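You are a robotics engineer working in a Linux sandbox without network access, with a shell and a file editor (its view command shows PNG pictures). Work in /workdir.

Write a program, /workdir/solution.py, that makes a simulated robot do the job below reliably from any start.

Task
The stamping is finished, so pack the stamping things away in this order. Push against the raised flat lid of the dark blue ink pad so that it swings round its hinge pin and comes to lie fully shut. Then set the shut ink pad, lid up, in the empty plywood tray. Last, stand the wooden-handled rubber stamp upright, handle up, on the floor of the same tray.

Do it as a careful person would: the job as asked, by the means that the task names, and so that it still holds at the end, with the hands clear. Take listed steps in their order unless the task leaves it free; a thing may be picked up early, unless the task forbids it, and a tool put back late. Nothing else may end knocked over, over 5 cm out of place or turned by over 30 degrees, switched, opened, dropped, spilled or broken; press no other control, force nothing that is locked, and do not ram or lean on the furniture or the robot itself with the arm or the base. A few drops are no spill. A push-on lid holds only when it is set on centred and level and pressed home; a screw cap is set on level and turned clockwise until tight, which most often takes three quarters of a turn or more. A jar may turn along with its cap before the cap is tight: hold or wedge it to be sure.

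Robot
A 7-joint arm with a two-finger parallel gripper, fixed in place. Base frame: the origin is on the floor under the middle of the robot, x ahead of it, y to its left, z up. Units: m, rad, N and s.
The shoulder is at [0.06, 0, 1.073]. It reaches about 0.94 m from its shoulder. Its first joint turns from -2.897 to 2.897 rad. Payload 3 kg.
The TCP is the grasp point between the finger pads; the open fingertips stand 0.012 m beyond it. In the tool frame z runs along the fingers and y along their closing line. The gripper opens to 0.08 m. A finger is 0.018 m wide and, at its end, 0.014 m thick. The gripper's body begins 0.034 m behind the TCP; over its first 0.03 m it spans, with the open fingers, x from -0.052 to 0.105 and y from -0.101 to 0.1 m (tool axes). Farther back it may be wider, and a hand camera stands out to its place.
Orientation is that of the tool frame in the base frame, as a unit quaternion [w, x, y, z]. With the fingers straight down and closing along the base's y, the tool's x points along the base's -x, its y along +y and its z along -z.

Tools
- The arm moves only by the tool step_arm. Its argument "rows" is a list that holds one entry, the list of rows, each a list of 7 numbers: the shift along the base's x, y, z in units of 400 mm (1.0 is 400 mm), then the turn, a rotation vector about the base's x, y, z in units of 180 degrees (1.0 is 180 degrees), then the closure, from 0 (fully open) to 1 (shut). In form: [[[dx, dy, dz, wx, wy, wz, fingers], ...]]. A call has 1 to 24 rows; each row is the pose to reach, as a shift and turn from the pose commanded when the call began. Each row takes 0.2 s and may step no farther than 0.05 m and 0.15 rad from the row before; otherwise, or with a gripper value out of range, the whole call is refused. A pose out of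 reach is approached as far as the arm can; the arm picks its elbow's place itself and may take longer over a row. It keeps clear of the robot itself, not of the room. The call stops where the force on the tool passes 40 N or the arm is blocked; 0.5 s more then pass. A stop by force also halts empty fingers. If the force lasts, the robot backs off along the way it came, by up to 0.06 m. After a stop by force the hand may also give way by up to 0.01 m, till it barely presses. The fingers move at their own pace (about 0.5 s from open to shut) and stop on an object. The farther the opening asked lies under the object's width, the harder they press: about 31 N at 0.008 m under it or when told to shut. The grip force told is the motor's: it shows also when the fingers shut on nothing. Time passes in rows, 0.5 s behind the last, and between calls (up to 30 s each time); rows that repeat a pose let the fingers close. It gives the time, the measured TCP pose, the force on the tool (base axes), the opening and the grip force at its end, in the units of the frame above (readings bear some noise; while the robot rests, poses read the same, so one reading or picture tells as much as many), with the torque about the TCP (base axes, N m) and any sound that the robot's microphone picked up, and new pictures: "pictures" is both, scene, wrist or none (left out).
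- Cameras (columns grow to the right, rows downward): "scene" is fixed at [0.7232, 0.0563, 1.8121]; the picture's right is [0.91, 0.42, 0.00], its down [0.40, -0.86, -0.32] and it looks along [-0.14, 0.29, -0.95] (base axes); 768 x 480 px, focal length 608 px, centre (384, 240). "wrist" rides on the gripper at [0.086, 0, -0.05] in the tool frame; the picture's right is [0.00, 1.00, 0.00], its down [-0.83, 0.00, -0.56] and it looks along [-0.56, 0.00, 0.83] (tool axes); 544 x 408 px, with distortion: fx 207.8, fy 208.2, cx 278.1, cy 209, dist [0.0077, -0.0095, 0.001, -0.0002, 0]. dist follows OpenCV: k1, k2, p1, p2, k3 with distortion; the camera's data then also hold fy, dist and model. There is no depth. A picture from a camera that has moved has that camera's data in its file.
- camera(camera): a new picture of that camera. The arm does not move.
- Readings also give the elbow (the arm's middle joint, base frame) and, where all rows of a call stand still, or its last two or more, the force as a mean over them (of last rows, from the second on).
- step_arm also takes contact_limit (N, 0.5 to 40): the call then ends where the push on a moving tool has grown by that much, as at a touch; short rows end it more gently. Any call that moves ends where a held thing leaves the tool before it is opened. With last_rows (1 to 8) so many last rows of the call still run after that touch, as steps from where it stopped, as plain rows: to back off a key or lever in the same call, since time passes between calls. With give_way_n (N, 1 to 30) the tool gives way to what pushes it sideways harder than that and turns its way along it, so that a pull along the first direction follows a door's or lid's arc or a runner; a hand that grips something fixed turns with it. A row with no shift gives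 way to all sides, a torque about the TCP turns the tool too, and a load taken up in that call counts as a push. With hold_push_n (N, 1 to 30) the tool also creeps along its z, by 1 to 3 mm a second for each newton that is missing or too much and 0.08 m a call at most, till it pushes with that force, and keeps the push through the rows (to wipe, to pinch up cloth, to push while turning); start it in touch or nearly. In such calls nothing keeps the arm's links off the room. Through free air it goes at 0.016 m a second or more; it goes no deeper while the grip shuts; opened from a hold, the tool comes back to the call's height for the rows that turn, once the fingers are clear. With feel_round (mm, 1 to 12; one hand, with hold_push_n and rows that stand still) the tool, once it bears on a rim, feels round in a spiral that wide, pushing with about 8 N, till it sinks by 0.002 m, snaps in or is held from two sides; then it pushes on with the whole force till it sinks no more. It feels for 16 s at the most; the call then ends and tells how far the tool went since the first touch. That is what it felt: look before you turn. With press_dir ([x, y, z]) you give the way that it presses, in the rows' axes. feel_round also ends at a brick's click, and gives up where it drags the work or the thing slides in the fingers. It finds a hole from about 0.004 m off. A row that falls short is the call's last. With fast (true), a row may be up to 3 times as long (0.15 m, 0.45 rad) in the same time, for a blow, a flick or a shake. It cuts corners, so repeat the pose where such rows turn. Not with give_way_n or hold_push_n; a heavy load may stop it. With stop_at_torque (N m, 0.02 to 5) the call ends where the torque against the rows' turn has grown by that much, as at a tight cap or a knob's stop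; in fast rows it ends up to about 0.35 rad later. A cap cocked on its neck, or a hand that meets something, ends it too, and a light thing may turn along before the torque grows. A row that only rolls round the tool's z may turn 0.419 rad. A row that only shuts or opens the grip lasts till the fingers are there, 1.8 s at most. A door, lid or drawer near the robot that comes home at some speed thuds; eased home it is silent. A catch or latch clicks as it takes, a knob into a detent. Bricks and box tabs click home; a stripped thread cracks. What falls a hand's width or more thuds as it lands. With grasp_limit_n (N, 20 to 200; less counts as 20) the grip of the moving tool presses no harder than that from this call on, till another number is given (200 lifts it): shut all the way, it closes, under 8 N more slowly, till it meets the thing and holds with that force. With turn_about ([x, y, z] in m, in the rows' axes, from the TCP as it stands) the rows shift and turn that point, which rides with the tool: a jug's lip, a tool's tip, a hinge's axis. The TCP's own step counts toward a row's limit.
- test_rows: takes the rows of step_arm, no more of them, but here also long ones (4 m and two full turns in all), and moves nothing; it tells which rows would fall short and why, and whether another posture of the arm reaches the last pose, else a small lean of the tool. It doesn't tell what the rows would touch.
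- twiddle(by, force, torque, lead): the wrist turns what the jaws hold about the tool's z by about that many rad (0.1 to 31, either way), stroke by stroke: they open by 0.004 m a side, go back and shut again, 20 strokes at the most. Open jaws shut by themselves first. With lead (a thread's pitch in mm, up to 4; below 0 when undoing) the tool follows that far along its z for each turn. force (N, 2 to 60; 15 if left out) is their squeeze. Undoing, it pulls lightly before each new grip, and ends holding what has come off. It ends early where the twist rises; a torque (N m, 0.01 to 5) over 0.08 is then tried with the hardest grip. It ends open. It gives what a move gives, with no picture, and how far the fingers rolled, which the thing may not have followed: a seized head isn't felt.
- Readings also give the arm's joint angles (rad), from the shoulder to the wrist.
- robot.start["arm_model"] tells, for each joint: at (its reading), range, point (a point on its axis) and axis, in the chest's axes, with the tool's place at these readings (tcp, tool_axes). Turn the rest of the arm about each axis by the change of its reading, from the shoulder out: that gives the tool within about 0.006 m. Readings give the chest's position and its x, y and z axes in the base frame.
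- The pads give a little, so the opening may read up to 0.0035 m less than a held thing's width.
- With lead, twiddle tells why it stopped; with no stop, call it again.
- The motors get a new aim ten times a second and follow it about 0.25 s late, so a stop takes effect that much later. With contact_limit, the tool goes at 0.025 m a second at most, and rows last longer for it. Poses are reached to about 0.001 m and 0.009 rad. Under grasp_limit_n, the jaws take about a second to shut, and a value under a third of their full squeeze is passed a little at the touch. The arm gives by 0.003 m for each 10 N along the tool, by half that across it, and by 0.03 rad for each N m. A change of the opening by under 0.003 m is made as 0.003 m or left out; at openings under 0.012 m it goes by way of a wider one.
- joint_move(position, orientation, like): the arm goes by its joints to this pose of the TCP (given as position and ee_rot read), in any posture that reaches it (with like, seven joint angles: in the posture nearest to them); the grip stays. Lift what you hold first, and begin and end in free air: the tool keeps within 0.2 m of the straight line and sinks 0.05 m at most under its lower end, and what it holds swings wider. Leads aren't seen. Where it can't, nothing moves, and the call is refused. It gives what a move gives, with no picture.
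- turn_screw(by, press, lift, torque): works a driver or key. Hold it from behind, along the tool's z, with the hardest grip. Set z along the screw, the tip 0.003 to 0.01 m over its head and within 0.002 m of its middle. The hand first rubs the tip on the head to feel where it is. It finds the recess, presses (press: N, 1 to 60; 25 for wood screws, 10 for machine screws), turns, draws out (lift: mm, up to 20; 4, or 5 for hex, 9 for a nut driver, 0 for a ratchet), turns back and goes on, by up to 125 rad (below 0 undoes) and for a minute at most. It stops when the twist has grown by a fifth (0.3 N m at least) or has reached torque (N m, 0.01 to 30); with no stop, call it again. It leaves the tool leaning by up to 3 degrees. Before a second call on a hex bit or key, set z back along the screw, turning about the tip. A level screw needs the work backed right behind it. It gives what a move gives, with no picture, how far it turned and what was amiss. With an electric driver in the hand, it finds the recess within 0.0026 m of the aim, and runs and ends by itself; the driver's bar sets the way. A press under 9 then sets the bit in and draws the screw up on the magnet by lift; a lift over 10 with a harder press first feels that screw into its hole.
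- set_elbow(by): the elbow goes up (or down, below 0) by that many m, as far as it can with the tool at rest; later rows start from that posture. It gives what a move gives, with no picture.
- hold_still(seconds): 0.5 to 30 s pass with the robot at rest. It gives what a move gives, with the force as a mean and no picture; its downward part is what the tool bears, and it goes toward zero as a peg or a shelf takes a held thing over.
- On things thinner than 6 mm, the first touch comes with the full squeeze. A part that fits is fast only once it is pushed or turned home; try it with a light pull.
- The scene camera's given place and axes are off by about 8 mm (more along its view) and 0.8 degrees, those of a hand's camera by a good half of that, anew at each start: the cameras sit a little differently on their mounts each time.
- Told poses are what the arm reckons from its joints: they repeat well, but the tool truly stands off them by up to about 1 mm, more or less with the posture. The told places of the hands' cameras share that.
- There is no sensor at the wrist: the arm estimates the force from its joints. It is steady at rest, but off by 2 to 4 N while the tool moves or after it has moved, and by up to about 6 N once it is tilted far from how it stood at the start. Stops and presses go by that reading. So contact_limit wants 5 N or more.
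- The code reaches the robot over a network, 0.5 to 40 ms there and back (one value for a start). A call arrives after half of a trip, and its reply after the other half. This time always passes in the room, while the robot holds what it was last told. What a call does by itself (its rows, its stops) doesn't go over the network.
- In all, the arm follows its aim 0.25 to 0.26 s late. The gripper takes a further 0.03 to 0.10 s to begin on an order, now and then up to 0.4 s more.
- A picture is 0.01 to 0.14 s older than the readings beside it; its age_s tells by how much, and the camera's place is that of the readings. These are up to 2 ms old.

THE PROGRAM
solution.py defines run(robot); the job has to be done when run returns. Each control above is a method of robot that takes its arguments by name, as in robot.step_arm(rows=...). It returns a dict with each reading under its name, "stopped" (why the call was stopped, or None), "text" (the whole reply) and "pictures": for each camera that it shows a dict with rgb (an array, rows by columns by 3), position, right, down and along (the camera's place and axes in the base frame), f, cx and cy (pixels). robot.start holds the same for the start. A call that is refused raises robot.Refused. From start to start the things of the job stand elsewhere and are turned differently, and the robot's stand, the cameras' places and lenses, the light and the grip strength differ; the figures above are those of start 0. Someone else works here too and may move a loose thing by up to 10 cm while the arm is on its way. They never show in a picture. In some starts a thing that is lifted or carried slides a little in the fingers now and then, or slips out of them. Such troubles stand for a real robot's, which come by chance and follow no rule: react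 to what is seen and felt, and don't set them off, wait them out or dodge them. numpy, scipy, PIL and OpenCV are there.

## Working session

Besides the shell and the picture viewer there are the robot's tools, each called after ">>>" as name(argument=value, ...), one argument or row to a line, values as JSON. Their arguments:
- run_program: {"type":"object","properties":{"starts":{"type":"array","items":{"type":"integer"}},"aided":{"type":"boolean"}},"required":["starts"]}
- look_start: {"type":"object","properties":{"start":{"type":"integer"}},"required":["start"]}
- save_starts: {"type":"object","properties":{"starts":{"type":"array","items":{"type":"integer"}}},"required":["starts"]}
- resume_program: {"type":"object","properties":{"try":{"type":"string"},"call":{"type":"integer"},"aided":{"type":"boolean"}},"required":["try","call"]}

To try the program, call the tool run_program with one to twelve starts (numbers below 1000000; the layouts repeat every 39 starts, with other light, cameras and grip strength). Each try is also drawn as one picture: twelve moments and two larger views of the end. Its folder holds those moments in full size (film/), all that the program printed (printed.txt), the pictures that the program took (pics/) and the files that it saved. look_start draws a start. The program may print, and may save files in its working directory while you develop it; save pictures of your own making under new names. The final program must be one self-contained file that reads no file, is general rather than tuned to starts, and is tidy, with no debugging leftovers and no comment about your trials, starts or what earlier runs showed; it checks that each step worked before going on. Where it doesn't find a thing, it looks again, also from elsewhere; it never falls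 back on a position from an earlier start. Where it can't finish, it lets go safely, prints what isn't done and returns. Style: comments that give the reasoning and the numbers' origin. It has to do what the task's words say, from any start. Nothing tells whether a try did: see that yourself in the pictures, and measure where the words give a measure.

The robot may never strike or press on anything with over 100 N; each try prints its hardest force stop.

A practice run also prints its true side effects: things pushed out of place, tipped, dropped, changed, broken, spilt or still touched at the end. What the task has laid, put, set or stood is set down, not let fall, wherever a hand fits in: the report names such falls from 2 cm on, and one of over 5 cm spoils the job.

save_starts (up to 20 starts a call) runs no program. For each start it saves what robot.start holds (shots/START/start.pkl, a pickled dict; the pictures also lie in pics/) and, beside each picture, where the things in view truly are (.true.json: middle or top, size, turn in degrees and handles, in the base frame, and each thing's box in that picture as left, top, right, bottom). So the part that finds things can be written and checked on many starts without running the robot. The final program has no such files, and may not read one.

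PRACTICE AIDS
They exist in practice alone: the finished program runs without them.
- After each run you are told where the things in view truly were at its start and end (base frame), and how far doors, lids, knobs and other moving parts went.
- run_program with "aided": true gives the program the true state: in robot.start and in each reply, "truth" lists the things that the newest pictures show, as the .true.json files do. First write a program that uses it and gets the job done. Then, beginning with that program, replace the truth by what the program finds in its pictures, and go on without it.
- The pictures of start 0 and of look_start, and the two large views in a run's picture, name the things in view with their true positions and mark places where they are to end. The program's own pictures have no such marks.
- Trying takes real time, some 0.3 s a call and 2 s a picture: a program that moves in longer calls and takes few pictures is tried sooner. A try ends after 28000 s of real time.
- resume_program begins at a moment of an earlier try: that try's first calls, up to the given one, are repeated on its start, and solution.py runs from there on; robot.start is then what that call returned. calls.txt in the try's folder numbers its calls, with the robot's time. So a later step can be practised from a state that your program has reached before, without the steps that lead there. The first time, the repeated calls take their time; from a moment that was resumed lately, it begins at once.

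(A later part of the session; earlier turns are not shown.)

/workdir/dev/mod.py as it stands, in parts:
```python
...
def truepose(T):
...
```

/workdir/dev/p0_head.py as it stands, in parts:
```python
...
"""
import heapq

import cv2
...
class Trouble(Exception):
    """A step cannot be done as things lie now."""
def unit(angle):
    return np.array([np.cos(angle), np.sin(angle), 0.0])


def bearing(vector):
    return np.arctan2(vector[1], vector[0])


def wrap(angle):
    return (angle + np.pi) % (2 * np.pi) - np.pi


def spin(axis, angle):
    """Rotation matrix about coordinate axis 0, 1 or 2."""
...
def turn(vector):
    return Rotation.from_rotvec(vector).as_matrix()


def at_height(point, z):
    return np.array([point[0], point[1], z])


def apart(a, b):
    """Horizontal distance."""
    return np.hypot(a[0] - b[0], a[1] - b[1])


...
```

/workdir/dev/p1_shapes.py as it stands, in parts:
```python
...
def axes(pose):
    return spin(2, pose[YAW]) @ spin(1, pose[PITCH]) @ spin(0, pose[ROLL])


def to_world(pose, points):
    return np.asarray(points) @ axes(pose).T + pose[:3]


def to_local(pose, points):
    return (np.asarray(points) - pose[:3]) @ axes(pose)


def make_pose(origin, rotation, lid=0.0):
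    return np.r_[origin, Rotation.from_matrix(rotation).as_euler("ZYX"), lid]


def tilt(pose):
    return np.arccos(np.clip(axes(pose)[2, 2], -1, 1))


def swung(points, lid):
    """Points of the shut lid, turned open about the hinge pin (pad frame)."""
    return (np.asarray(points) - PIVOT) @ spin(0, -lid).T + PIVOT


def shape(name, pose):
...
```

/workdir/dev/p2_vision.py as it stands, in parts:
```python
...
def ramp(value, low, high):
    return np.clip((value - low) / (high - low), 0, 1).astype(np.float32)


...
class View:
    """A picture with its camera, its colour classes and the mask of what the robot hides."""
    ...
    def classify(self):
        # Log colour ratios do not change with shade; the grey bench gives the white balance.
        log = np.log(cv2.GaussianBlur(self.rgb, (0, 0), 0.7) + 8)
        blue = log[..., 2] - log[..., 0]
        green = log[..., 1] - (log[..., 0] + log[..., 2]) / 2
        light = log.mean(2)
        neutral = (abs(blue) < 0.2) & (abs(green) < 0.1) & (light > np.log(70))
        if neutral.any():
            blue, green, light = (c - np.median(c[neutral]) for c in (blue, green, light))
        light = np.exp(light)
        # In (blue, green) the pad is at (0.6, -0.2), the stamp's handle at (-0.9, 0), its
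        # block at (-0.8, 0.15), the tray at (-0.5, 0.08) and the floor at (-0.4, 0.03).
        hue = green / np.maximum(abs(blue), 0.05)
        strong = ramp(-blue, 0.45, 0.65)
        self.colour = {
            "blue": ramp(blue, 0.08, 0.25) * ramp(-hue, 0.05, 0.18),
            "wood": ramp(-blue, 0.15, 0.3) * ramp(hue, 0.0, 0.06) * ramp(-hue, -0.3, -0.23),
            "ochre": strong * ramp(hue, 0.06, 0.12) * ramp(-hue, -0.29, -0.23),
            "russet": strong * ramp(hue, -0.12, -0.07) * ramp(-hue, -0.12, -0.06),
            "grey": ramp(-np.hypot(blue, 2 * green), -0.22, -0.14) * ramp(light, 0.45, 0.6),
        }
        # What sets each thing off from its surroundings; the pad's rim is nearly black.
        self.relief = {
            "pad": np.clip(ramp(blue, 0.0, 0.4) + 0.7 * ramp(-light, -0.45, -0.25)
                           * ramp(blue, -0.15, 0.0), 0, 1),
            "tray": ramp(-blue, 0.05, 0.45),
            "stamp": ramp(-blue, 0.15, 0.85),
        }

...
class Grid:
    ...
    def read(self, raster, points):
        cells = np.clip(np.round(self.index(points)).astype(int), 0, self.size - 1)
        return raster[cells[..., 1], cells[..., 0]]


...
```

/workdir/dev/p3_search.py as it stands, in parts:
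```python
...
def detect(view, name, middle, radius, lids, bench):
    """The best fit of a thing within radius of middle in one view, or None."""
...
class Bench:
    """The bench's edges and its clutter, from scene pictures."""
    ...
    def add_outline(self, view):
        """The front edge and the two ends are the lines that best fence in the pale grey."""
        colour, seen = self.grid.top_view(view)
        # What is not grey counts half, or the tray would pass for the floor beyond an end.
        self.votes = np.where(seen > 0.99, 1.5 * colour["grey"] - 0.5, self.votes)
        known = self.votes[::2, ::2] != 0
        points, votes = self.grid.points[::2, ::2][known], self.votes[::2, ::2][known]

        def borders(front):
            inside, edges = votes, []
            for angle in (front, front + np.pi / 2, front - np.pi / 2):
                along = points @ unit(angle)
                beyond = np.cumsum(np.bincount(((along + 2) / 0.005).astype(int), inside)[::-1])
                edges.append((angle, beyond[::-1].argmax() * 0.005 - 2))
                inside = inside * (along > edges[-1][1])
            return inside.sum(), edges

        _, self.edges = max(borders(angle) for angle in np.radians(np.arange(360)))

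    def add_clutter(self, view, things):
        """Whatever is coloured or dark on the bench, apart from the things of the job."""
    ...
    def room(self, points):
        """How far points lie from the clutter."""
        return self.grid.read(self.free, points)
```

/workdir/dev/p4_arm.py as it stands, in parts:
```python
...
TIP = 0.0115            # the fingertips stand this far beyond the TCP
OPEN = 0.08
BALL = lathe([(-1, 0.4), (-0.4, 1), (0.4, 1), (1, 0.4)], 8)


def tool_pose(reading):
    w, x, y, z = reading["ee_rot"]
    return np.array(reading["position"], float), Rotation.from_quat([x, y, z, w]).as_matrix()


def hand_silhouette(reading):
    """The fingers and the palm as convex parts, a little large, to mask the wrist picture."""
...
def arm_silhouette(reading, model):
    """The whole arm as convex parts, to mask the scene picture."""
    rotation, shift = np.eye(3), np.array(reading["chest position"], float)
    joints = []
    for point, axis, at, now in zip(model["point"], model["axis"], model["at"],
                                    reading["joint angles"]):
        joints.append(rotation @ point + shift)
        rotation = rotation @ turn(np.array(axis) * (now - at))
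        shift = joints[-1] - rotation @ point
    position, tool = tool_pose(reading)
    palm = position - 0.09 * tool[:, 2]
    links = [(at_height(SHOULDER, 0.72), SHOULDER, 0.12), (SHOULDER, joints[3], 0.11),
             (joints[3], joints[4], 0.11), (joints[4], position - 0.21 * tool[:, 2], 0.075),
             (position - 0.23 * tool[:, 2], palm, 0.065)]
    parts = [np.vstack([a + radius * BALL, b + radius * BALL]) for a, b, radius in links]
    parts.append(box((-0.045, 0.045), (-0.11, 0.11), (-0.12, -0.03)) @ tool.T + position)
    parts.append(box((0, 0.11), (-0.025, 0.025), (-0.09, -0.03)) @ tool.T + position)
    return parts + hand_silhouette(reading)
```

View /workdir/z.png

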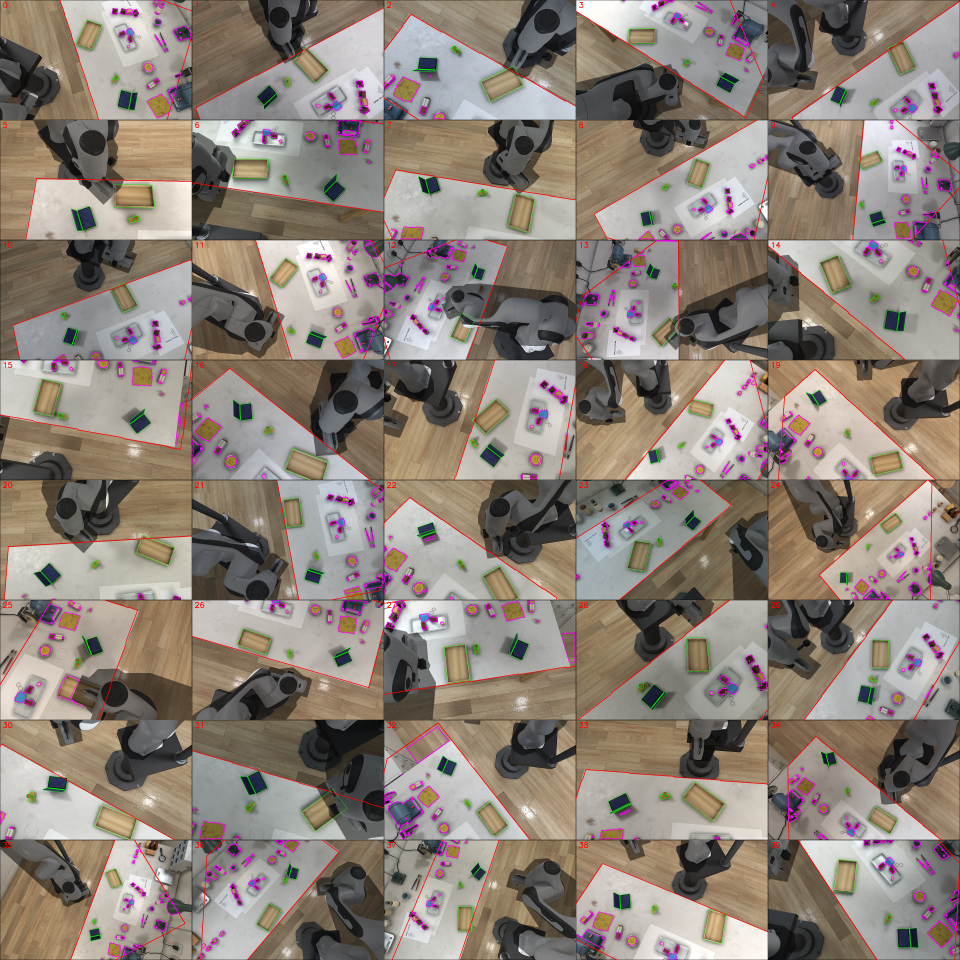

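```bash
cd /workdir && python3 - <<'EOF'
s=open('dev/p2_vision.py').read()
s=s.replace('''            "grey": ramp(-np.hypot(blue, 2 * green), -0.22, -0.14) * ramp(light, 0.45, 0.6),
''','''            "grey": grey * ramp(light, 0.25, 0.4),      # the bench, even in shadow
            "pale": grey * ramp(light, 0.45, 0.6),      # not the robot's dark stand
''').replace('''        self.colour = {''','''        grey = ramp(-np.hypot(blue, 2 * green), -0.22, -0.14)
        self.colour = {''')
open('dev/p2_vision.py','w').write(s)
s=open('dev/p3_search.py').read()
s=s.replace('1.5 * colour["grey"] - 0.5','1.5 * colour["pale"] - 0.5').replace("What is not grey counts half","What is not pale counts half")
open('dev/p3_search.py','w').write(s)
EOF
cat >> dev/p4_arm.py <<'EOF'
def upright(yaw):
    """The tool pointing straight down, with its x (the camera's side) along yaw."""
    return spin(2, yaw) @ spin(0, np.pi)


def leaning(position, yaw, lean):
    """The same, with the fingertips tipped away from the robot, which lengthens the reach."""
    return turn(-lean * unit(azimuth(position) + np.pi / 2)) @ upright(yaw)


def azimuth(position):
    return bearing(position[:3] - SHOULDER)


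def to_polar(position, rotation):
    """Azimuth, radius, height, two angles of lean and the roll, which the last joint follows.

    Moving evenly in these never winds that joint through its stop.
    """
    heading = azimuth(position)
    local = spin(2, -heading) @ rotation
    axis = np.cross(-UP, local[:, 2])
    lean = axis * np.arccos(np.clip(-local[2, 2], -1, 1)) / max(np.linalg.norm(axis), 1e-9)
    middle = np.mean(ROLL_RANGE)
    roll = wrap(np.pi - bearing(turn(-lean) @ local[:, 0]) - middle) + middle
    return np.array([heading, apart(position, SHOULDER), position[2], lean[0], lean[1], roll])


def from_polar(values):
    heading, radius, z, lean_x, lean_y, roll = values
    return (at_height(SHOULDER + radius * unit(heading), z),
            spin(2, heading) @ turn([lean_x, lean_y, 0]) @ upright(np.pi - roll))


def wrist_centre(position, rotation):
    """By the arm's model, it lies 0.207 m behind the TCP and 0.088 m toward the shoulder."""
    along = rotation[:, 2]
    flange = position - 0.207 * along
    out = flange - SHOULDER - (flange - SHOULDER) @ along * along
    return flange - 0.088 * out / np.linalg.norm(out)


def in_reach(position, rotation):
    # The arm is straight with its wrist 0.719 m from the shoulder.
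    stretch = np.linalg.norm(wrist_centre(position, rotation) - SHOULDER)
    roll = to_polar(position, rotation)[5]
    return 0.3 < stretch < 0.708 and ROLL_RANGE[0] < roll < ROLL_RANGE[1]


def twist(first, second):
    """How far the last joint has to turn between two tool poses."""
    return abs(to_polar(*first)[5] - to_polar(*second)[5])


def between(poses, step):
    """Tool poses through the given ones, at most step and 0.13 rad apart."""
    path = []
    polar = [to_polar(*pose) for pose in poses]
    for a, b in zip(polar, polar[1:]):
        heading, radius, z, lean_x, lean_y, roll = b - a
        length = np.linalg.norm([heading * max(a[1], b[1]), radius, z])
        angle = (abs(heading - roll) + np.hypot(lean_x, lean_y)
                 + abs(heading) * max(np.hypot(*a[3:5]), np.hypot(*b[3:5])))
        count = int(max(length / step, angle / 0.13)) + 1
        path += [from_polar(a + (b - a) * (k + 1) / count) for k in range(count)]
    return path


class Arm:
    """Moves and pictures, with the latest reading."""

    def __init__(self, robot):
        self.robot, self.reading = robot, robot.start
        self.closure = 0.0

    @property
    def pose(self):
        return tool_pose(self.reading)

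    @property
    def width(self):
        return self.reading["width"]

    def move(self, poses, step=0.04, **options):
        """Go through the poses, step m to a row. Returns why the arm stopped short, or None.

        Rows count from the measured pose, which takes out the error left by the last move.
        """
        position, rotation = self.pose
        path = between([self.pose, *poses], step)
        path.append(path[-1])       # to be at rest for the next picture
        for first in range(0, len(path), 20):
            rows = [[*(p - position) / 0.4,
                     *Rotation.from_matrix(r @ rotation.T).as_rotvec() / np.pi, self.closure]
                    for p, r in path[first:first + 20]]
            self.reading = self.robot.step_arm(rows=[np.array(rows).tolist()], **options)
            if self.reading["stopped"]:
                break
            position, rotation = path[first + len(rows) - 1]
        return self.reading["stopped"]

    def go(self, poses, step=0.04, **options):
        """A move that has to get there."""
        stopped = self.move(poses, step, **options)
        if stopped and np.linalg.norm(self.pose[0] - poses[-1][0]) > 0.002:
            raise Trouble(stopped)

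    def feel(self, target, force=6):
        """Creep toward a pose until something is touched. Returns the way that was left."""
        self.move([target], 0.004, contact_limit=force)
        return np.linalg.norm(self.pose[0] - target[0])

    def grip(self, closure):
        self.closure = closure
        self.reading = self.robot.step_arm(rows=[[[0, 0, 0, 0, 0, 0, closure]] * 3])

    def rise(self, z=TRAVEL_Z):
        position, rotation = self.pose
        if position[2] < z - 0.005:
            self.go([(at_height(position, z), rotation)], 0.025)

    def travel(self, target, closure):
        """Take the empty hand over everything to above a pose, setting the jaws on the way."""
        self.rise()
        self.closure = closure
        self.go([(at_height(target[0], max(target[0][2], TRAVEL_Z)), target[1])])

    def picture(self, camera):
        return self.robot.camera(camera=camera)["pictures"][camera]
EOF
python3 - <<'EOF'
s=open('/workdir/dev/p4_arm.py').read()
s=s.replace('''OPEN = 0.08
''','''OPEN = 0.08
TRAVEL_Z = 0.9          # the fingertips pass 45 mm over the raised lid, the tallest thing
ROLL_RANGE = (-3.3, 1.7)    # the last joint's range, less what the elbow's place adds to it
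''').replace('''    return parts + hand_silhouette(reading)

def upright''','''    return parts + hand_silhouette(reading)


def upright''')
open('/workdir/dev/p4_arm.py','w').write(s)
EOF
cat > dev/p5_plan.py <<'EOF'

# ------------------------------------------------------------------------------ planning

CLUTTER_TOP = BENCH_Z + 0.045       # the other things within reach are no taller
MARGIN = 0.008                      # least gap between the hand and what it must not touch


def span(low, high, step=0.015):
    return np.linspace(low, high, int((high - low) / step) + 2)


# The face of the gripper's body, 0.034 m behind the TCP: the palm and the camera's bracket.
BODY = np.vstack([box(span(-0.052, 0.04), span(-0.101, 0.101), (-0.034,)),
                  box(span(0.055, 0.105), span(-0.045, 0.045), (-0.034,)),
                  box(span(-0.052, 0.105), (-0.045, 0.045), (-0.064,))])


def fingers(width):
    """Points on both fingers, which are 0.018 m wide and grow thicker from their ends."""
    half = width / 2
    return np.vstack([box((-0.009, 0, 0.009), (-half - thick, -half, half, half + thick), (z,))
                      for z, thick in ((TIP, 0.014), (0.002, 0.014), (-0.008, 0.015),
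                                       (-0.02, 0.021), (-0.034, 0.03))])


def solids(name, pose):
    """A thing as boxes, each given by its middle, its axes and its half size."""
    x, y = {"pad": PAD_HALF, "tray": TRAY_HALF, "stamp": STAMP_HALF}[name]
    if name == "pad":
        boxes = [((0, 0, 0.006), 0, (x, y, 0.006)),
                 (swung((0, 0, 0.0145), pose[LID]), -pose[LID], (x, y, 0.0025))]
    elif name == "tray":
        wall, top = TRAY_WALL / 2, TRAY_TOP / 2
        boxes = [((0, 0, TRAY_FLOOR / 2), 0, (x, y, TRAY_FLOOR / 2))]
        for s in (1, -1):
            boxes += [((s * (x - wall), 0, top), 0, (wall, y, top)),
                      ((0, s * (y - wall), top), 0, (x, wall, top))]
    else:
        boxes = [((0, 0, 0.01), 0, (x, y, 0.01)), ((0, 0, 0.045), 0, (y, y, 0.025))]
    return [(to_world(pose, middle), axes(pose) @ spin(0, angle), half)
            for middle, angle, half in boxes]


def gaps(points, boxes):
    """The distance of each point from the nearest box, below 0 inside it."""
    least = np.full(points.shape[:-1], 1.0)
    for middle, rotation, half in boxes:
        out = abs((points - middle) @ rotation) - half
        least = np.minimum(least, np.linalg.norm(np.maximum(out, 0), axis=-1)
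                           + np.minimum(out.max(-1), 0))
    return least


def footprint(name):
    """Points all over a thing's underside, in its own frame."""
    x, y = PAD_HALF if name == "pad" else STAMP_HALF
    return box(span(-x, x), span(-y, y), (0,))


def inset(points, tray):
    """How far the outermost of the points lies inside the tray's walls."""
    return (TRAY_HALF - TRAY_WALL - abs(to_local(tray, points)[:, :2])).min()


def placed(points, tool):
    return points @ tool[1].T + tool[0]


def raised(tool, height):
    return tool[0] + height * UP, tool[1]


def hold_of(pose, tool):
    """Where a thing sits in the tool's frame."""
    return (pose[:3] - tool[0]) @ tool[1], tool[1].T @ axes(pose)


def held_pose(hold, tool):
    return make_pose(placed(hold[0], tool), tool[1] @ hold[1])


def tool_for(hold, pose):
    rotation = axes(pose) @ hold[1].T
    return pose[:3] - rotation @ hold[0], rotation


def cheapest(options):
    """The choice of the (cost, choice) pair with the least cost, or None."""
    return min(options, key=lambda option: option[0], default=(0, None))[1]


class Space:
    """What the hand and the thing that it works on have to keep clear of."""

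    def __init__(self, bench, things, name):
        self.bench, self.name = bench, name
        self.things = {other: pose for other, pose in things.items() if other != name}
        self.boxes = [b for other, pose in self.things.items() for b in solids(other, pose)]

    def gap(self, points):
        clutter = np.hypot(self.bench.room(points), np.maximum(points[..., 2] - CLUTTER_TOP, 0))
        return np.minimum(gaps(points, self.boxes), clutter + MARGIN / 2)

    def hand_gap(self, tool, width, own=()):
        """The least gap round the hand. The fingers may come closer to things than the body,
        and down to the bench; own are further boxes that only the body must stay off."""
        body, tips = placed(BODY, tool), placed(fingers(width), tool)
        arm_z = wrist_centre(*tool)[2] - 0.07       # the wrist's housing
        return min(self.gap(body).min(), gaps(body, own).min(), body[:, 2].min() - BENCH_Z,
                   arm_z - BENCH_Z, self.gap(tips).min() + MARGIN - 0.001)

    def crowding(self, gap):
        """The cost of a gap, as a length: nothing from 25 mm on."""
        return 10 * max(0.025 - gap, 0)


def viewpoint(pose, roll, z):
    """A tool pose at height z that points at a thing, and so has it in mid picture."""
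    for lean in np.radians(np.arange(0, 50, 4)):
        rotation = leaning(pose[:3], azimuth(pose) + np.pi - roll, lean)
        position = pose[:3] + rotation[:, 2] * (z - pose[Z]) / rotation[2, 2]
        if in_reach(position, rotation):
            break
    return position, rotation


def stretched(place, yaw):
    """The least leaning tool pose within reach; place gives the TCP for an orientation."""
    near = place(upright(yaw))
    for lean in np.radians(np.arange(0, 58, 3)):
        rotation = leaning(near, yaw, lean)
        if in_reach(place(rotation), rotation):
            return place(rotation), rotation
    return None


def on_lid(pad, along, across, angle, yaw):
    """The tool pose in which the shut fingertips touch a point on the lid's outer face."""
    point = to_world(pad, swung((along, across, PAD_TOP), angle))
    normal = axes(pad) @ spin(0, -angle) @ UP

    def place(rotation):
        corners = box((-0.008, 0.008), (-0.012, 0.012), (TIP,)) @ rotation.T
        middle = corners.mean(0)
        return point - middle + normal * ((middle - corners) @ normal).max()
    return stretched(place, yaw)


def lid_sweep(pad, along, yaw):
    """Tool poses that push the lid shut 15 mm from its free edge, from just clear of it."""
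    angles = np.linspace(max(pad[LID], 0), 0, int(max(pad[LID], 0) / 0.2) + 2)
    sweep = [on_lid(pad, along, -0.0225, angle, yaw) for angle in angles]
    if any(tool is None for tool in sweep):
        return None
    away = axes(pad) @ spin(0, -min(angles[0], np.pi / 2)) @ UP
    for back in np.arange(0.008, 0.05, 0.003):
        first = stretched(lambda _: sweep[0][0] + back * away, yaw)
        if first and gaps(placed(fingers(0), first), solids("pad", pad)).min() > 0.007:
            return [first] + sweep, np.r_[angles[0], angles]
    return None


def plan_push(space, pad, now):
    """The sweep that keeps the hand clearest, pushes nearest the middle and leans least."""
    options = []
    for along in (0, -0.02, 0.02, -0.036, 0.036):
        for yaw in pad[YAW] + np.radians(np.arange(0, 360, 30)):
            found = lid_sweep(pad, along, yaw)
            if found is None:
                continue
            sweep, angles = found
            gap = min(space.hand_gap(tool, 0, solids("pad", np.r_[pad[:LID], angle]))
                      for tool, angle in zip(sweep, angles))
            if gap > MARGIN:
                lean = max(np.arccos(-tool[1][2, 2]) for tool in sweep)
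                options.append((space.crowding(gap) + 2 * abs(along) + 0.2 * lean
                                + 0.03 * abs(np.cos(yaw - pad[YAW]))
                                + 0.01 * twist(now, sweep[0]), sweep))
        if options and min(cost for cost, _ in options) < 0.05:
            break
    return cheapest(options)


def grasps(name, pose):
    """Tool poses that could take a thing, each with a cost and the opening needed."""
    options = []
    if name == "pad":
        # Across its width, the only size that the jaws span, with the tips 2 mm off its foot.
        for shift in (0, -0.012, 0.012, -0.024, 0.024):
            for flip in (0, np.pi):
                tool = to_world(pose, (shift, 0, TIP + 0.002)), axes(pose) @ upright(flip)
                options.append((8 * abs(shift), tool))
    elif tilt(pose) < 0.5:
        # By the widest part of the knob, under which the stamp hangs straight.
        knob = to_world(pose, (0, 0, 0.054))
        for yaw in pose[YAW] + np.radians(np.arange(0, 360, 30)):
            tool = stretched(lambda _: knob, yaw)
            if tool:
                options.append((0.2 * np.arccos(-tool[1][2, 2]) + abs(tool[1][2, 1]), tool))
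    else:
        # Fallen over: leaning toward the foot takes up part of the turn that stands it up.
        handle = unit(bearing(axes(pose)[:, 2]))
        knob = to_world(pose, (0, 0, 0.054))
        for lean in np.radians([10, 17, 24, 31, 38]):
            for flip in (0, np.pi):
                rotation = turn(lean * np.cross(UP, handle)) @ upright(bearing(handle) + flip)
                lowest = (fingers(0) @ rotation.T)[:, 2].min()
                options.append((0, (at_height(knob, max(knob[2], BENCH_Z + 0.002 - lowest)),
                                    rotation)))
    return [(cost, tool) for cost, tool in options if in_reach(*tool)]


def tray_places(space):
    """Poses on the tray's floor for the thing, each with a cost."""
    tray = space.things["tray"]
    if space.name == "pad":
        # Lengthwise, where the open fingers fit beside it, and well toward one end.
        spots = [(2 * (0.036 - abs(x)), x, 0, yaw) for x in (-0.036, 0.036, -0.026, 0.026)
                 for yaw in (0, np.pi)]
    else:
        spots = []
        pad = solids("pad", space.things["pad"])
        for x, y, _ in box(span(-0.088, 0.088, 0.004), span(-0.04, 0.04, 0.008), (0,)):
            for yaw in np.radians([0, 45, 90, 135]):
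                points = to_world(tray, footprint("stamp") @ spin(2, yaw).T + (x, y, 0.01))
                gap = min(inset(points, tray), gaps(points, pad).min())
                spots.append((20 * (0.03 - gap) + abs(y), x, y, yaw))
        spots = [(cost, x, y, yaw + flip) for cost, x, y, yaw in sorted(spots)[:12]
                 for flip in (0, np.pi) if cost < 20 * (0.03 - 0.003) + abs(y)]
    return [(cost, np.r_[to_world(tray, (x, y, TRAY_FLOOR)), tray[YAW] + yaw, 0, 0, 0])
            for cost, x, y, yaw in spots]


def bench_places(space, near, yaws, avoid=()):
    """Poses on free bench within easy reach, each with a cost, nearest to a point first.

    They lie well away from the points to avoid.
    """
    spots = box(near[0] + span(-0.3, 0.3, 0.02), near[1] + span(-0.3, 0.3, 0.02), (BENCH_Z,))
    spots = np.vstack([at_height(near, BENCH_Z), spots])
    size = 0.07 if space.name == "pad" else 0.035
    radius = np.linalg.norm(spots[:, :2] - SHOULDER[:2], axis=1)
    gap = np.minimum(gaps(spots + 0.003 * UP, space.boxes), space.bench.room(spots) - 0.03) - size
    for point in avoid:
        gap = np.minimum(gap, np.linalg.norm(spots[:, :2] - point[:2], axis=1) - 0.15)
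    depth = space.bench.depth(spots)
    cost = (np.linalg.norm(spots[:, :2] - near[:2], axis=1) + 3 * np.maximum(0.04 - gap, 0)
            + 3 * np.maximum(0.08 - depth, 0) + 3 * np.maximum(radius - 0.75, 0))
    good = np.flatnonzero((gap > 0.005) & (depth > 0.045) & (radius > 0.42))
    return [(cost[k], np.r_[spots[k], yaw, 0, 0, 0])
            for k in good[np.argsort(cost[good])][:25] for yaw in yaws]


def plan_landing(space, hold, places, now):
    """The cheapest of the places at which the hand fits, with its cost and tool pose."""
    options = []
    for cost, pose in places:
        tool = tool_for(hold, pose)
        if in_reach(*tool) and in_reach(*raised(tool, 0.035)):
            gap = space.hand_gap(tool, OPEN)
            if gap > MARGIN:
                cost += (space.crowding(gap) / 4 + 0.2 * apart(now[0], tool[0])
                         + 0.02 * twist(now, tool) + 0.1 * np.arccos(-tool[1][2, 2]))
                options.append((cost, (cost, pose, tool)))
    return cheapest(options)


def plan_grasp(space, pose, places, now):
    """The grasp from which the thing is best taken to one of the places."""
    options = []
    for cost, tool in grasps(space.name, pose):
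        gap = space.hand_gap(tool, OPEN)
        landing = gap > MARGIN and plan_landing(space, hold_of(pose, tool), places, tool)
        if landing:
            options.append((cost + landing[0] + space.crowding(gap) + 0.01 * twist(now, tool),
                            tool))
    return cheapest(options)


def plan_route(space, hold, start, goal):
    """Tool poses that carry a thing from start to goal, both already lifted.

    A low route round what stands in the way is preferred to one over it, and one over the
    open bench to one along its edge, so that a thing which slips out comes to no harm.
    """
    load = np.vstack([placed(footprint(space.name), hold), fingers(OPEN)[:24], BODY[::4]])
    first, last = to_polar(*start), to_polar(*goal)
    line = at_height(goal[0] - start[0], 0)
    across = unit(bearing(line) + np.pi / 2)
    options = []
    for climb in (0, 0.055):
        for share in (0.5, 0.25, 0.75, 0.05, 0.95):
            for aside in (0, -0.03, 0.03, -0.06, 0.06, -0.1, 0.1, -0.15, 0.15):
                via = start[0] + share * line + aside * across
                middle = first + share * (last - first)
                middle[:2] = azimuth(via), apart(via, SHOULDER)
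                route = [raised(tool, climb) for tool in (start, from_polar(middle), goal)]
                path = between(route, 0.015)
                points = np.array([tool[0] for tool in path])
                gap = space.gap(np.array([placed(load, tool) for tool in path])).min(1)
                if gap.min() > MARGIN and in_reach(*route[1]):
                    risk = (60 * np.maximum(0.03 - gap, 0)
                            + 60 * np.maximum(0.07 - space.bench.depth(points), 0))
                    length = apart(start[0], via) + apart(via, goal[0])
                    options.append((length * (1 + risk.mean()) + 20 * max(0.012 - gap.min(), 0),
                                    route + [goal]))
        if options:
            return cheapest(options)
    raise Trouble(f"there is no free way for the {space.name}")


def plan_slide(space, pad, now):
    """Tool poses that draw the shut pad, by a fingertip on its lid, into easy reach."""
    options = []
    inward = azimuth(pad) + np.pi
    for heading in inward + np.radians([0, -20, 20, -40, 40, -60, 60]):
        shifts = [d * unit(heading) for d in np.arange(0, 0.25, 0.01)]
        enough = [k for k, d in enumerate(shifts) if apart(pad[:3] + d, SHOULDER) < 0.765]
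        if not enough:
            continue
        shifts = shifts[:max(enough[0], 2) + 1]
        poses = [np.r_[pad[:3] + d, pad[3:]] for d in shifts]
        gap = min(space.gap(to_world(p, footprint("pad") + 0.008 * UP)).min() for p in poses[1:])
        depth = space.bench.depth(poses[-1])
        # A touch ahead of the middle makes the pad trail straight behind the finger.
        along, across, _ = 0.012 * unit(heading - pad[YAW])
        for roll in np.radians([-180, -150, -120, -90, -45, 0, 45, 90]):
            slide = [on_lid(p, along, across, 0, azimuth(p) + np.pi - roll) for p in poses[::2]
                     + poses[-1:]]
            if all(slide) and depth > 0.04:
                least = min(gap, *(space.hand_gap(tool, 0) for tool in slide))
                if least > MARGIN:
                    options.append((np.linalg.norm(shifts[-1]) + space.crowding(least)
                                    + 3 * max(0.07 - depth, 0) + 0.01 * twist(now, slide[0]),
                                    slide))
    return cheapest(options)
EOF
cat > dev/t_plan.py <<'EOF'
exec(open('/workdir/dev/mod.py').read())
import json,time
for i in map(int,sys.argv[1:]) if sys.argv[1:] else range(39):
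    s=pickle.load(open(f'shots/{i}/start.pkl','rb')); T=truepose(json.load(open(f'shots/{i}/pics/000_scene.true.json'))['things'])
    v=View(s['pictures']['scene'],arm_silhouette(s,s['arm_model'])); b=Bench(); b.add_outline(v)
    F={n:detect(v,n,SHOULDER,1.1,np.radians([105]),b) for n in T}; b.add_clutter(v,{n:(p if p is not None else T[n]) for n,p in F.items()})
    now=tool_pose(s); t0=time.time(); sp=Space(b,T,'pad'); pad=T['pad'].copy()
    sw=plan_push(sp,pad,now); o='%2d r%.2f '%(i,apart(pad,SHOULDER))
    o+='push NONE' if sw is None else 'push lean%2.0f rho%4.0f al%3.0f'%(np.degrees(max(np.arccos(-t[1][2,2]) for t in sw)),np.degrees(to_polar(*sw[0])[5]),1e3*to_local(pad,sw[-1][0])[0])
    o+=' %.1fs'%(time.time()-t0); t0=time.time(); pad[LID]=0
    if not grasps('pad',pad) or apart(pad,SHOULDER)>.785:
        sl=plan_slide(sp,pad,now)
        if sl is None: o+=' | slide NONE'
        else: d=at_height(sl[-1][0]-sl[0][0],0); pad[:3]+=d; o+=' | slide %.2f'%np.linalg.norm(d)
    o+=' %.1fs'%(time.time()-t0); t0=time.time()
    g=plan_grasp(sp,pad,tray_places(sp),now)
    if g is None: o+=' | grasp NONE'; pad=tray_places(sp)[0][1]
    else:
        h=hold_of(pad,g); _,pl,t=plan_landing(sp,h,tray_places(sp),g); r=plan_route(sp,h,raised(g,.036),raised(t,.031))
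        o+=' | grasp %3.0f place %3.0f climb %.0f via %.2f/%.2f'%(1e3*to_local(pad,g[0])[0],1e3*to_local(T['tray'],pl[:3])[0],1e3*(r[0][0][2]-g[0][2]),apart(r[0][0],r[1][0])+apart(r[1][0],r[2][0]),apart(r[0][0],r[2][0])); pad=pl
    o+=' %.1fs'%(time.time()-t0); t0=time.time()
    T['pad']=pad; sp=Space(b,T,'stamp'); P=tray_places(sp); g=plan_grasp(sp,T['stamp'],P,now)
    if g is None: o+=' | stamp NONE'
    else:
        h=hold_of(T['stamp'],g); _,pl,t=plan_landing(sp,h,P,g); r=plan_route(sp,h,raised(g,.036),raised(t,.031)); o+=' | st lean%2.0f %s'%(np.degrees(np.arccos(-g[1][2,2])),np.round(1e3*to_local(T['tray'],pl[:3])[:2]))
    print(o,'%.1fs'%(time.time()-t0),flush=True)
EOF
python3 dev/t_plan.py
```

```text
 0 r0.83 push NONE 1.6s | slide 0.07 0.3s | grasp   0 place -36 climb 36 via 0.49/0.47 0.3s | st lean 0 [61. -4.] 0.6s
 1 r0.71 push lean 0 rho -43 al -0 0.2s 0.0s | grasp   0 place  36 climb 36 via 0.47/0.36 0.2s | st lean 0 [-61.   4.] 0.5s
 2 r0.84 push lean21 rho -54 al-37 1.9s | slide 0.09 0.4s | grasp   0 place  36 climb 36 via 0.38/0.36 0.2s | st lean 0 [-61.  -4.] 0.5s
 3 r0.79 push lean 9 rho -41 al-36 1.3s | slide 0.03 0.2s | grasp   0 place -36 climb 36 via 0.77/0.71 0.5s | st lean 0 [61.  4.] 0.6s
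 4 r0.59 push lean 0 rho -58 al  0 0.2s 0.0s | grasp   0 place  36 climb 36 via 0.54/0.54 0.3s | st lean 0 [-61.  -4.] 0.6s
 5 r0.61 push lean 0 rho  83 al  0 0.2s 0.0s | grasp   0 place -36 climb 36 via 0.26/0.26 0.2s | st lean 0 [61. -4.] 0.5s
 6 r0.72 push lean 0 rho  89 al  0 0.2s 0.0s | grasp   0 place  36 climb 36 via 0.59/0.51 0.3s | st lean 0 [-61.  -4.] 0.6s
 7 r0.73 push lean 3 rho  18 al -0 0.2s 0.0s | grasp   0 place  36 climb 36 via 0.69/0.62 0.4s | st lean 0 [-61.   4.] 0.6s
 8 r0.87 push lean18 rho  81 al-39 1.3s | slide 0.11 0.4s | grasp   0 place  36 climb 36 via 0.52/0.48 0.3s | st lean 0 [-61.  -4.] 0.6s
 9 r0.80 push lean18 rho  34 al 20 1.3s | slide 0.04 0.2s | grasp   0 place -36 climb 36 via 0.53/0.51 0.3s | st lean 0 [61. -4.] 0.6s
10 r0.82 push lean12 rho -73 al -2 1.2s | slide 0.08 0.3s | grasp   0 place  36 climb 36 via 0.44/0.44 0.3s | st lean 0 [-65.  -4.] 0.6s
11 r0.74 push lean 0 rho -81 al  0 0.2s 0.0s | grasp   0 place -36 climb 36 via 0.57/0.57 0.4s | st lean 0 [61. -4.] 0.6s
12 r0.67 push lean 0 rho -34 al -0 0.2s 0.0s | grasp   0 place -36 climb 36 via 0.53/0.48 0.3s | st lean 0 [61.  4.] 0.6s
13 r0.80 push lean24 rho -11 al-36 1.6s | slide 0.04 0.2s | grasp   0 place -36 climb 36 via 0.53/0.53 0.3s | st lean 0 [61. -4.] 0.6s
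14 r0.68 push lean 0 rho  26 al -0 0.2s 0.0s | grasp   0 place  36 climb 36 via 0.47/0.42 0.2s | st lean 0 [-61.   4.] 0.6s
15 r0.85 push lean 9 rho  93 al-38 1.4s | slide 0.12 0.3s | grasp   0 place  36 climb 36 via 0.49/0.49 0.3s | st lean 0 [-65.  -4.] 0.6s
16 r0.74 push lean 6 rho   7 al -0 0.2s 0.0s | grasp   0 place  36 climb 36 via 0.53/0.48 0.3s | st lean 0 [-61.  -4.] 0.6s
17 r0.74 push lean 0 rho  60 al -0 0.2s 0.0s | grasp   0 place -36 climb 36 via 0.25/0.24 0.2s | st lean 0 [61. -4.] 0.6s
18 r0.71 push lean 0 rho -93 al  0 0.2s 0.0s | grasp   0 place -36 climb 36 via 0.61/0.61 0.4s | st lean 0 [61. -4.] 0.6s
19 r0.81 push lean24 rho -26 al-20 1.6s | slide 0.05 0.3s | grasp   0 place -36 climb 36 via 0.73/0.70 0.5s | st lean 0 [61.  4.] 0.7s
20 r0.71 push lean 0 rho  19 al  0 0.2s 0.0s | grasp   0 place  36 climb 36 via 0.74/0.65 0.4s | st lean 0 [-61.   4.] 0.5s
21 r0.65 push lean 0 rho -82 al  0 0.2s 0.0s | grasp   0 place -36 climb 36 via 0.50/0.48 0.3s | st lean 0 [61. -4.] 0.6s
22 r0.81 push lean 6 rho  84 al -1 0.2s | slide 0.05 0.2s | grasp   0 place  36 climb 36 via 0.59/0.58 0.3s | st lean 0 [-61.   4.] 0.5s
23 r0.73 push lean 0 rho -42 al  0 0.2s 0.0s | grasp   0 place  36 climb 36 via 0.53/0.49 0.3s | st lean 0 [-61.  -4.] 0.5s
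24 r0.70 push lean 0 rho -72 al  0 0.2s 0.0s | grasp   0 place  36 climb 36 via 0.80/0.79 0.4s | st lean 0 [-61.   4.] 0.6s
25 r0.83 push lean 9 rho -68 al-37 1.4s | slide 0.07 0.4s | grasp   0 place -36 climb 36 via 0.27/0.27 0.2s | st lean 6 [65. -4.] 0.5s
26 r0.85 push lean 9 rho -81 al-38 1.3s | slide 0.09 0.4s | grasp   0 place -36 climb 36 via 0.65/0.56 0.3s | st lean 0 [61. -4.] 0.5s
27 r0.85 push lean 9 rho  88 al-38 1.3s | slide 0.09 0.4s | grasp   0 place -36 climb 36 via 0.32/0.32 0.2s | st lean 0 [65. -4.] 0.5s
28 r0.70 push NONE 0.7s 0.0s | grasp NONE 0.0s | st lean 0 [61.  4.] 0.6s
29 r0.80 push lean12 rho -70 al-36 1.4s | slide 0.04 0.2s | grasp   0 place  36 climb 36 via 0.34/0.28 0.2s | st lean 0 [-61.  -4.] 0.6s
30 r0.58 push lean 0 rho -49 al -0 0.1s 0.0s | grasp   0 place -36 climb 36 via 0.40/0.38 0.2s | st lean 0 [61. -4.] 0.6s
31 r0.62 push lean 0 rho  12 al  0 0.2s 0.0s | grasp   0 place  36 climb 36 via 0.39/0.39 0.2s | st lean 0 [-61.  -4.] 0.6s
32 r0.67 push lean 0 rho  39 al -0 0.1s 0.0s | grasp   0 place -36 climb 36 via 0.49/0.47 0.2s | st lean 0 [61. -4.] 0.4s
33 r0.86 push lean21 rho -64 al-38 1.4s | slide 0.10 0.3s | grasp   0 place  36 climb 36 via 0.52/0.40 0.2s | st lean 0 [-61.   4.] 0.5s
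34 r0.72 push lean 0 rho  -9 al  0 0.2s 0.0s | grasp   0 place  36 climb 36 via 0.69/0.68 0.3s | st lean 0 [-61.  -4.] 0.5s
35 r0.74 push lean 6 rho-161 al  0 0.9s 0.0s | grasp NONE 0.0s | st lean 0 [61.  4.] 0.6s
36 r0.72 push lean 0 rho -76 al -0 0.1s 0.0s | grasp   0 place  36 climb 36 via 0.50/0.44 0.2s | st lean 0 [-61.   4.] 0.5s
37 r0.76 push lean15 rho -14 al -0 1.0s 0.0s | grasp   0 place  36 climb 36 via 0.42/0.41 0.2s | st lean 6 [-61.   4.] 0.5s
38 r0.69 push lean 0 rho  27 al -0 0.1s 0.0s | grasp   0 place  36 climb 36 via 0.69/0.69 0.3s | st lean 0 [-61.  -4.] 0.5s
```

```bash
cd /workdir && cat > dev/t0.py <<'EOF'
exec(open('/workdir/dev/mod.py').read())
import json
i=0
s=pickle.load(open(f'shots/{i}/start.pkl','rb')); T=truepose(json.load(open(f'shots/{i}/pics/000_scene.true.json'))['things'])
v=View(s['pictures']['scene'],arm_silhouette(s,s['arm_model'])); b=Bench(); b.add_outline(v); b.add_clutter(v,T)
pad=T['pad']; sp=Space(b,T,'pad')
for along in (0,-.036,.036):
  for roll in (-180,-150):
    yaw=azimuth(pad)+np.pi-np.radians(roll); f=lid_sweep(pad,along,yaw)
    if f is None: print(along,roll,None,[on_lid(pad,along,-.0225,a,yaw) is not None for a in (1.83,1.5,1)]); continue
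    print(along,roll,[(round(np.degrees(np.arccos(-t[1][2,2]))),round(1e3*sp.hand_gap(t,0)),round(1e3*sp.hand_gap(t,0,solids('pad',np.r_[pad[:6],a])))) for t,a in zip(*f)])
EOF
python3 dev/t0.py
```

```text
0 -180 None [True, True, True]
0 -150 None [True, True, True]
-0.036 -180 None [True, True, True]
-0.036 -150 None [True, True, True]
0.036 -180 None [True, True, True]
0.036 -150 None [True, True, True]
```

```bash
cd /workdir && python3 - <<'EOF'
s=open('dev/p5_plan.py').read()
s=s.replace('''def lid_sweep(pad, along, yaw):
    """Tool poses that push the lid shut 15 mm from its free edge, from just clear of it."""
    angles = np.linspace(max(pad[LID], 0), 0, int(max(pad[LID], 0) / 0.2) + 2)
    sweep = [on_lid(pad, along, -0.0225, angle, yaw) for angle in angles]
''','''def lid_sweep(pad, along, bite, yaw):
    """Tool poses that push the lid shut, from just clear of it, and the lid's angle at each.

    The fingertips start bite m from its free edge and end 15 mm from it.
    """
    angles = np.linspace(max(pad[LID], 0), 0, int(max(pad[LID], 0) / 0.2) + 2)
    bites = np.linspace(bite, 0.015, len(angles))
    sweep = [on_lid(pad, along, b - PAD_HALF[1], angle, yaw) for angle, b in zip(angles, bites)]
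''')
s=s.replace('''    for along in (0, -0.02, 0.02, -0.036, 0.036):
        for yaw in pad[YAW] + np.radians(np.arange(0, 360, 30)):
            found = lid_sweep(pad, along, yaw)
''','''    for bite, along in product((0.015, 0.005), (0, -0.02, 0.02, -0.036, 0.036)):
        for yaw in pad[YAW] + np.radians(np.arange(0, 360, 30)):
            found = lid_sweep(pad, along, bite, yaw)
''')
s=s.replace('''                options.append((space.crowding(gap) + 2 * abs(along) + 0.2 * lean
                                + 0.03 * abs(np.cos(yaw - pad[YAW]))
                                + 0.01 * twist(now, sweep[0]), sweep))
        if options and min(cost for cost, _ in options) < 0.05:
''','''                options.append((space.crowding(gap) + 3 * abs(along) - 20 * (bite - 0.015)
                                + 0.2 * lean + 0.03 * abs(np.cos(yaw - pad[YAW]))
                                + 0.01 * twist(now, sweep[0]), sweep))
        if options and min(cost for cost, _ in options) < 0.08:
''')
open('dev/p5_plan.py','w').write(s)
s=open('dev/p0_head.py').read()
s=s.replace("import heapq\n","from itertools import product\n")
open('dev/p0_head.py','w').write(s)
s=open('dev/p4_arm.py').read()
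s=s.replace("stretch < 0.708","stretch < 0.711")
open('dev/p4_arm.py','w').write(s)
EOF
sed -i 's/lid_sweep(pad,along,yaw)/lid_sweep(pad,along,.005,yaw)/' dev/t0.py; python3 dev/t0.py; python3 dev/t_plan.py 0 2 3 8 13 33 | cut -c1-70
```

```text
0 -180 [(51, 66, 15), (30, 74, 34), (27, 67, 33), (21, 63, 35), (18, 57, 37), (15, 50, 38), (12, 43, 39), (9, 35, 35), (6, 26, 26), (3, 17, 17), (3, 7, 7), (3, 5, 5)]
0 -150 None [True, True, True]
-0.036 -180 None [True, True, True]
-0.036 -150 None [True, True, True]
0.036 -180 [(48, 66, 16), (30, 87, 34), (27, 82, 34), (21, 77, 35), (18, 71, 37), (15, 64, 38), (12, 58, 40), (9, 52, 41), (6, 46, 42), (3, 41, 41), (3, 38, 38), (3, 38, 38)]
0.036 -150 None [True, True, True]
 0 r0.83 push lean45 rho   2 al  0 3.2s | slide 0.07 0.2s | grasp   0 
 2 r0.84 push lean18 rho -54 al-37 2.9s | slide 0.09 0.3s | grasp   0 
 3 r0.79 push lean12 rho -41 al-20 2.1s | slide 0.03 0.2s | grasp   0 
 8 r0.87 push lean15 rho  81 al-39 2.4s | slide 0.11 0.3s | grasp   0 
13 r0.80 push lean27 rho -13 al  0 2.5s | slide 0.04 0.2s | grasp   0 
33 r0.86 push lean21 rho  86 al-38 2.9s | slide 0.10 0.3s | grasp   0 
```

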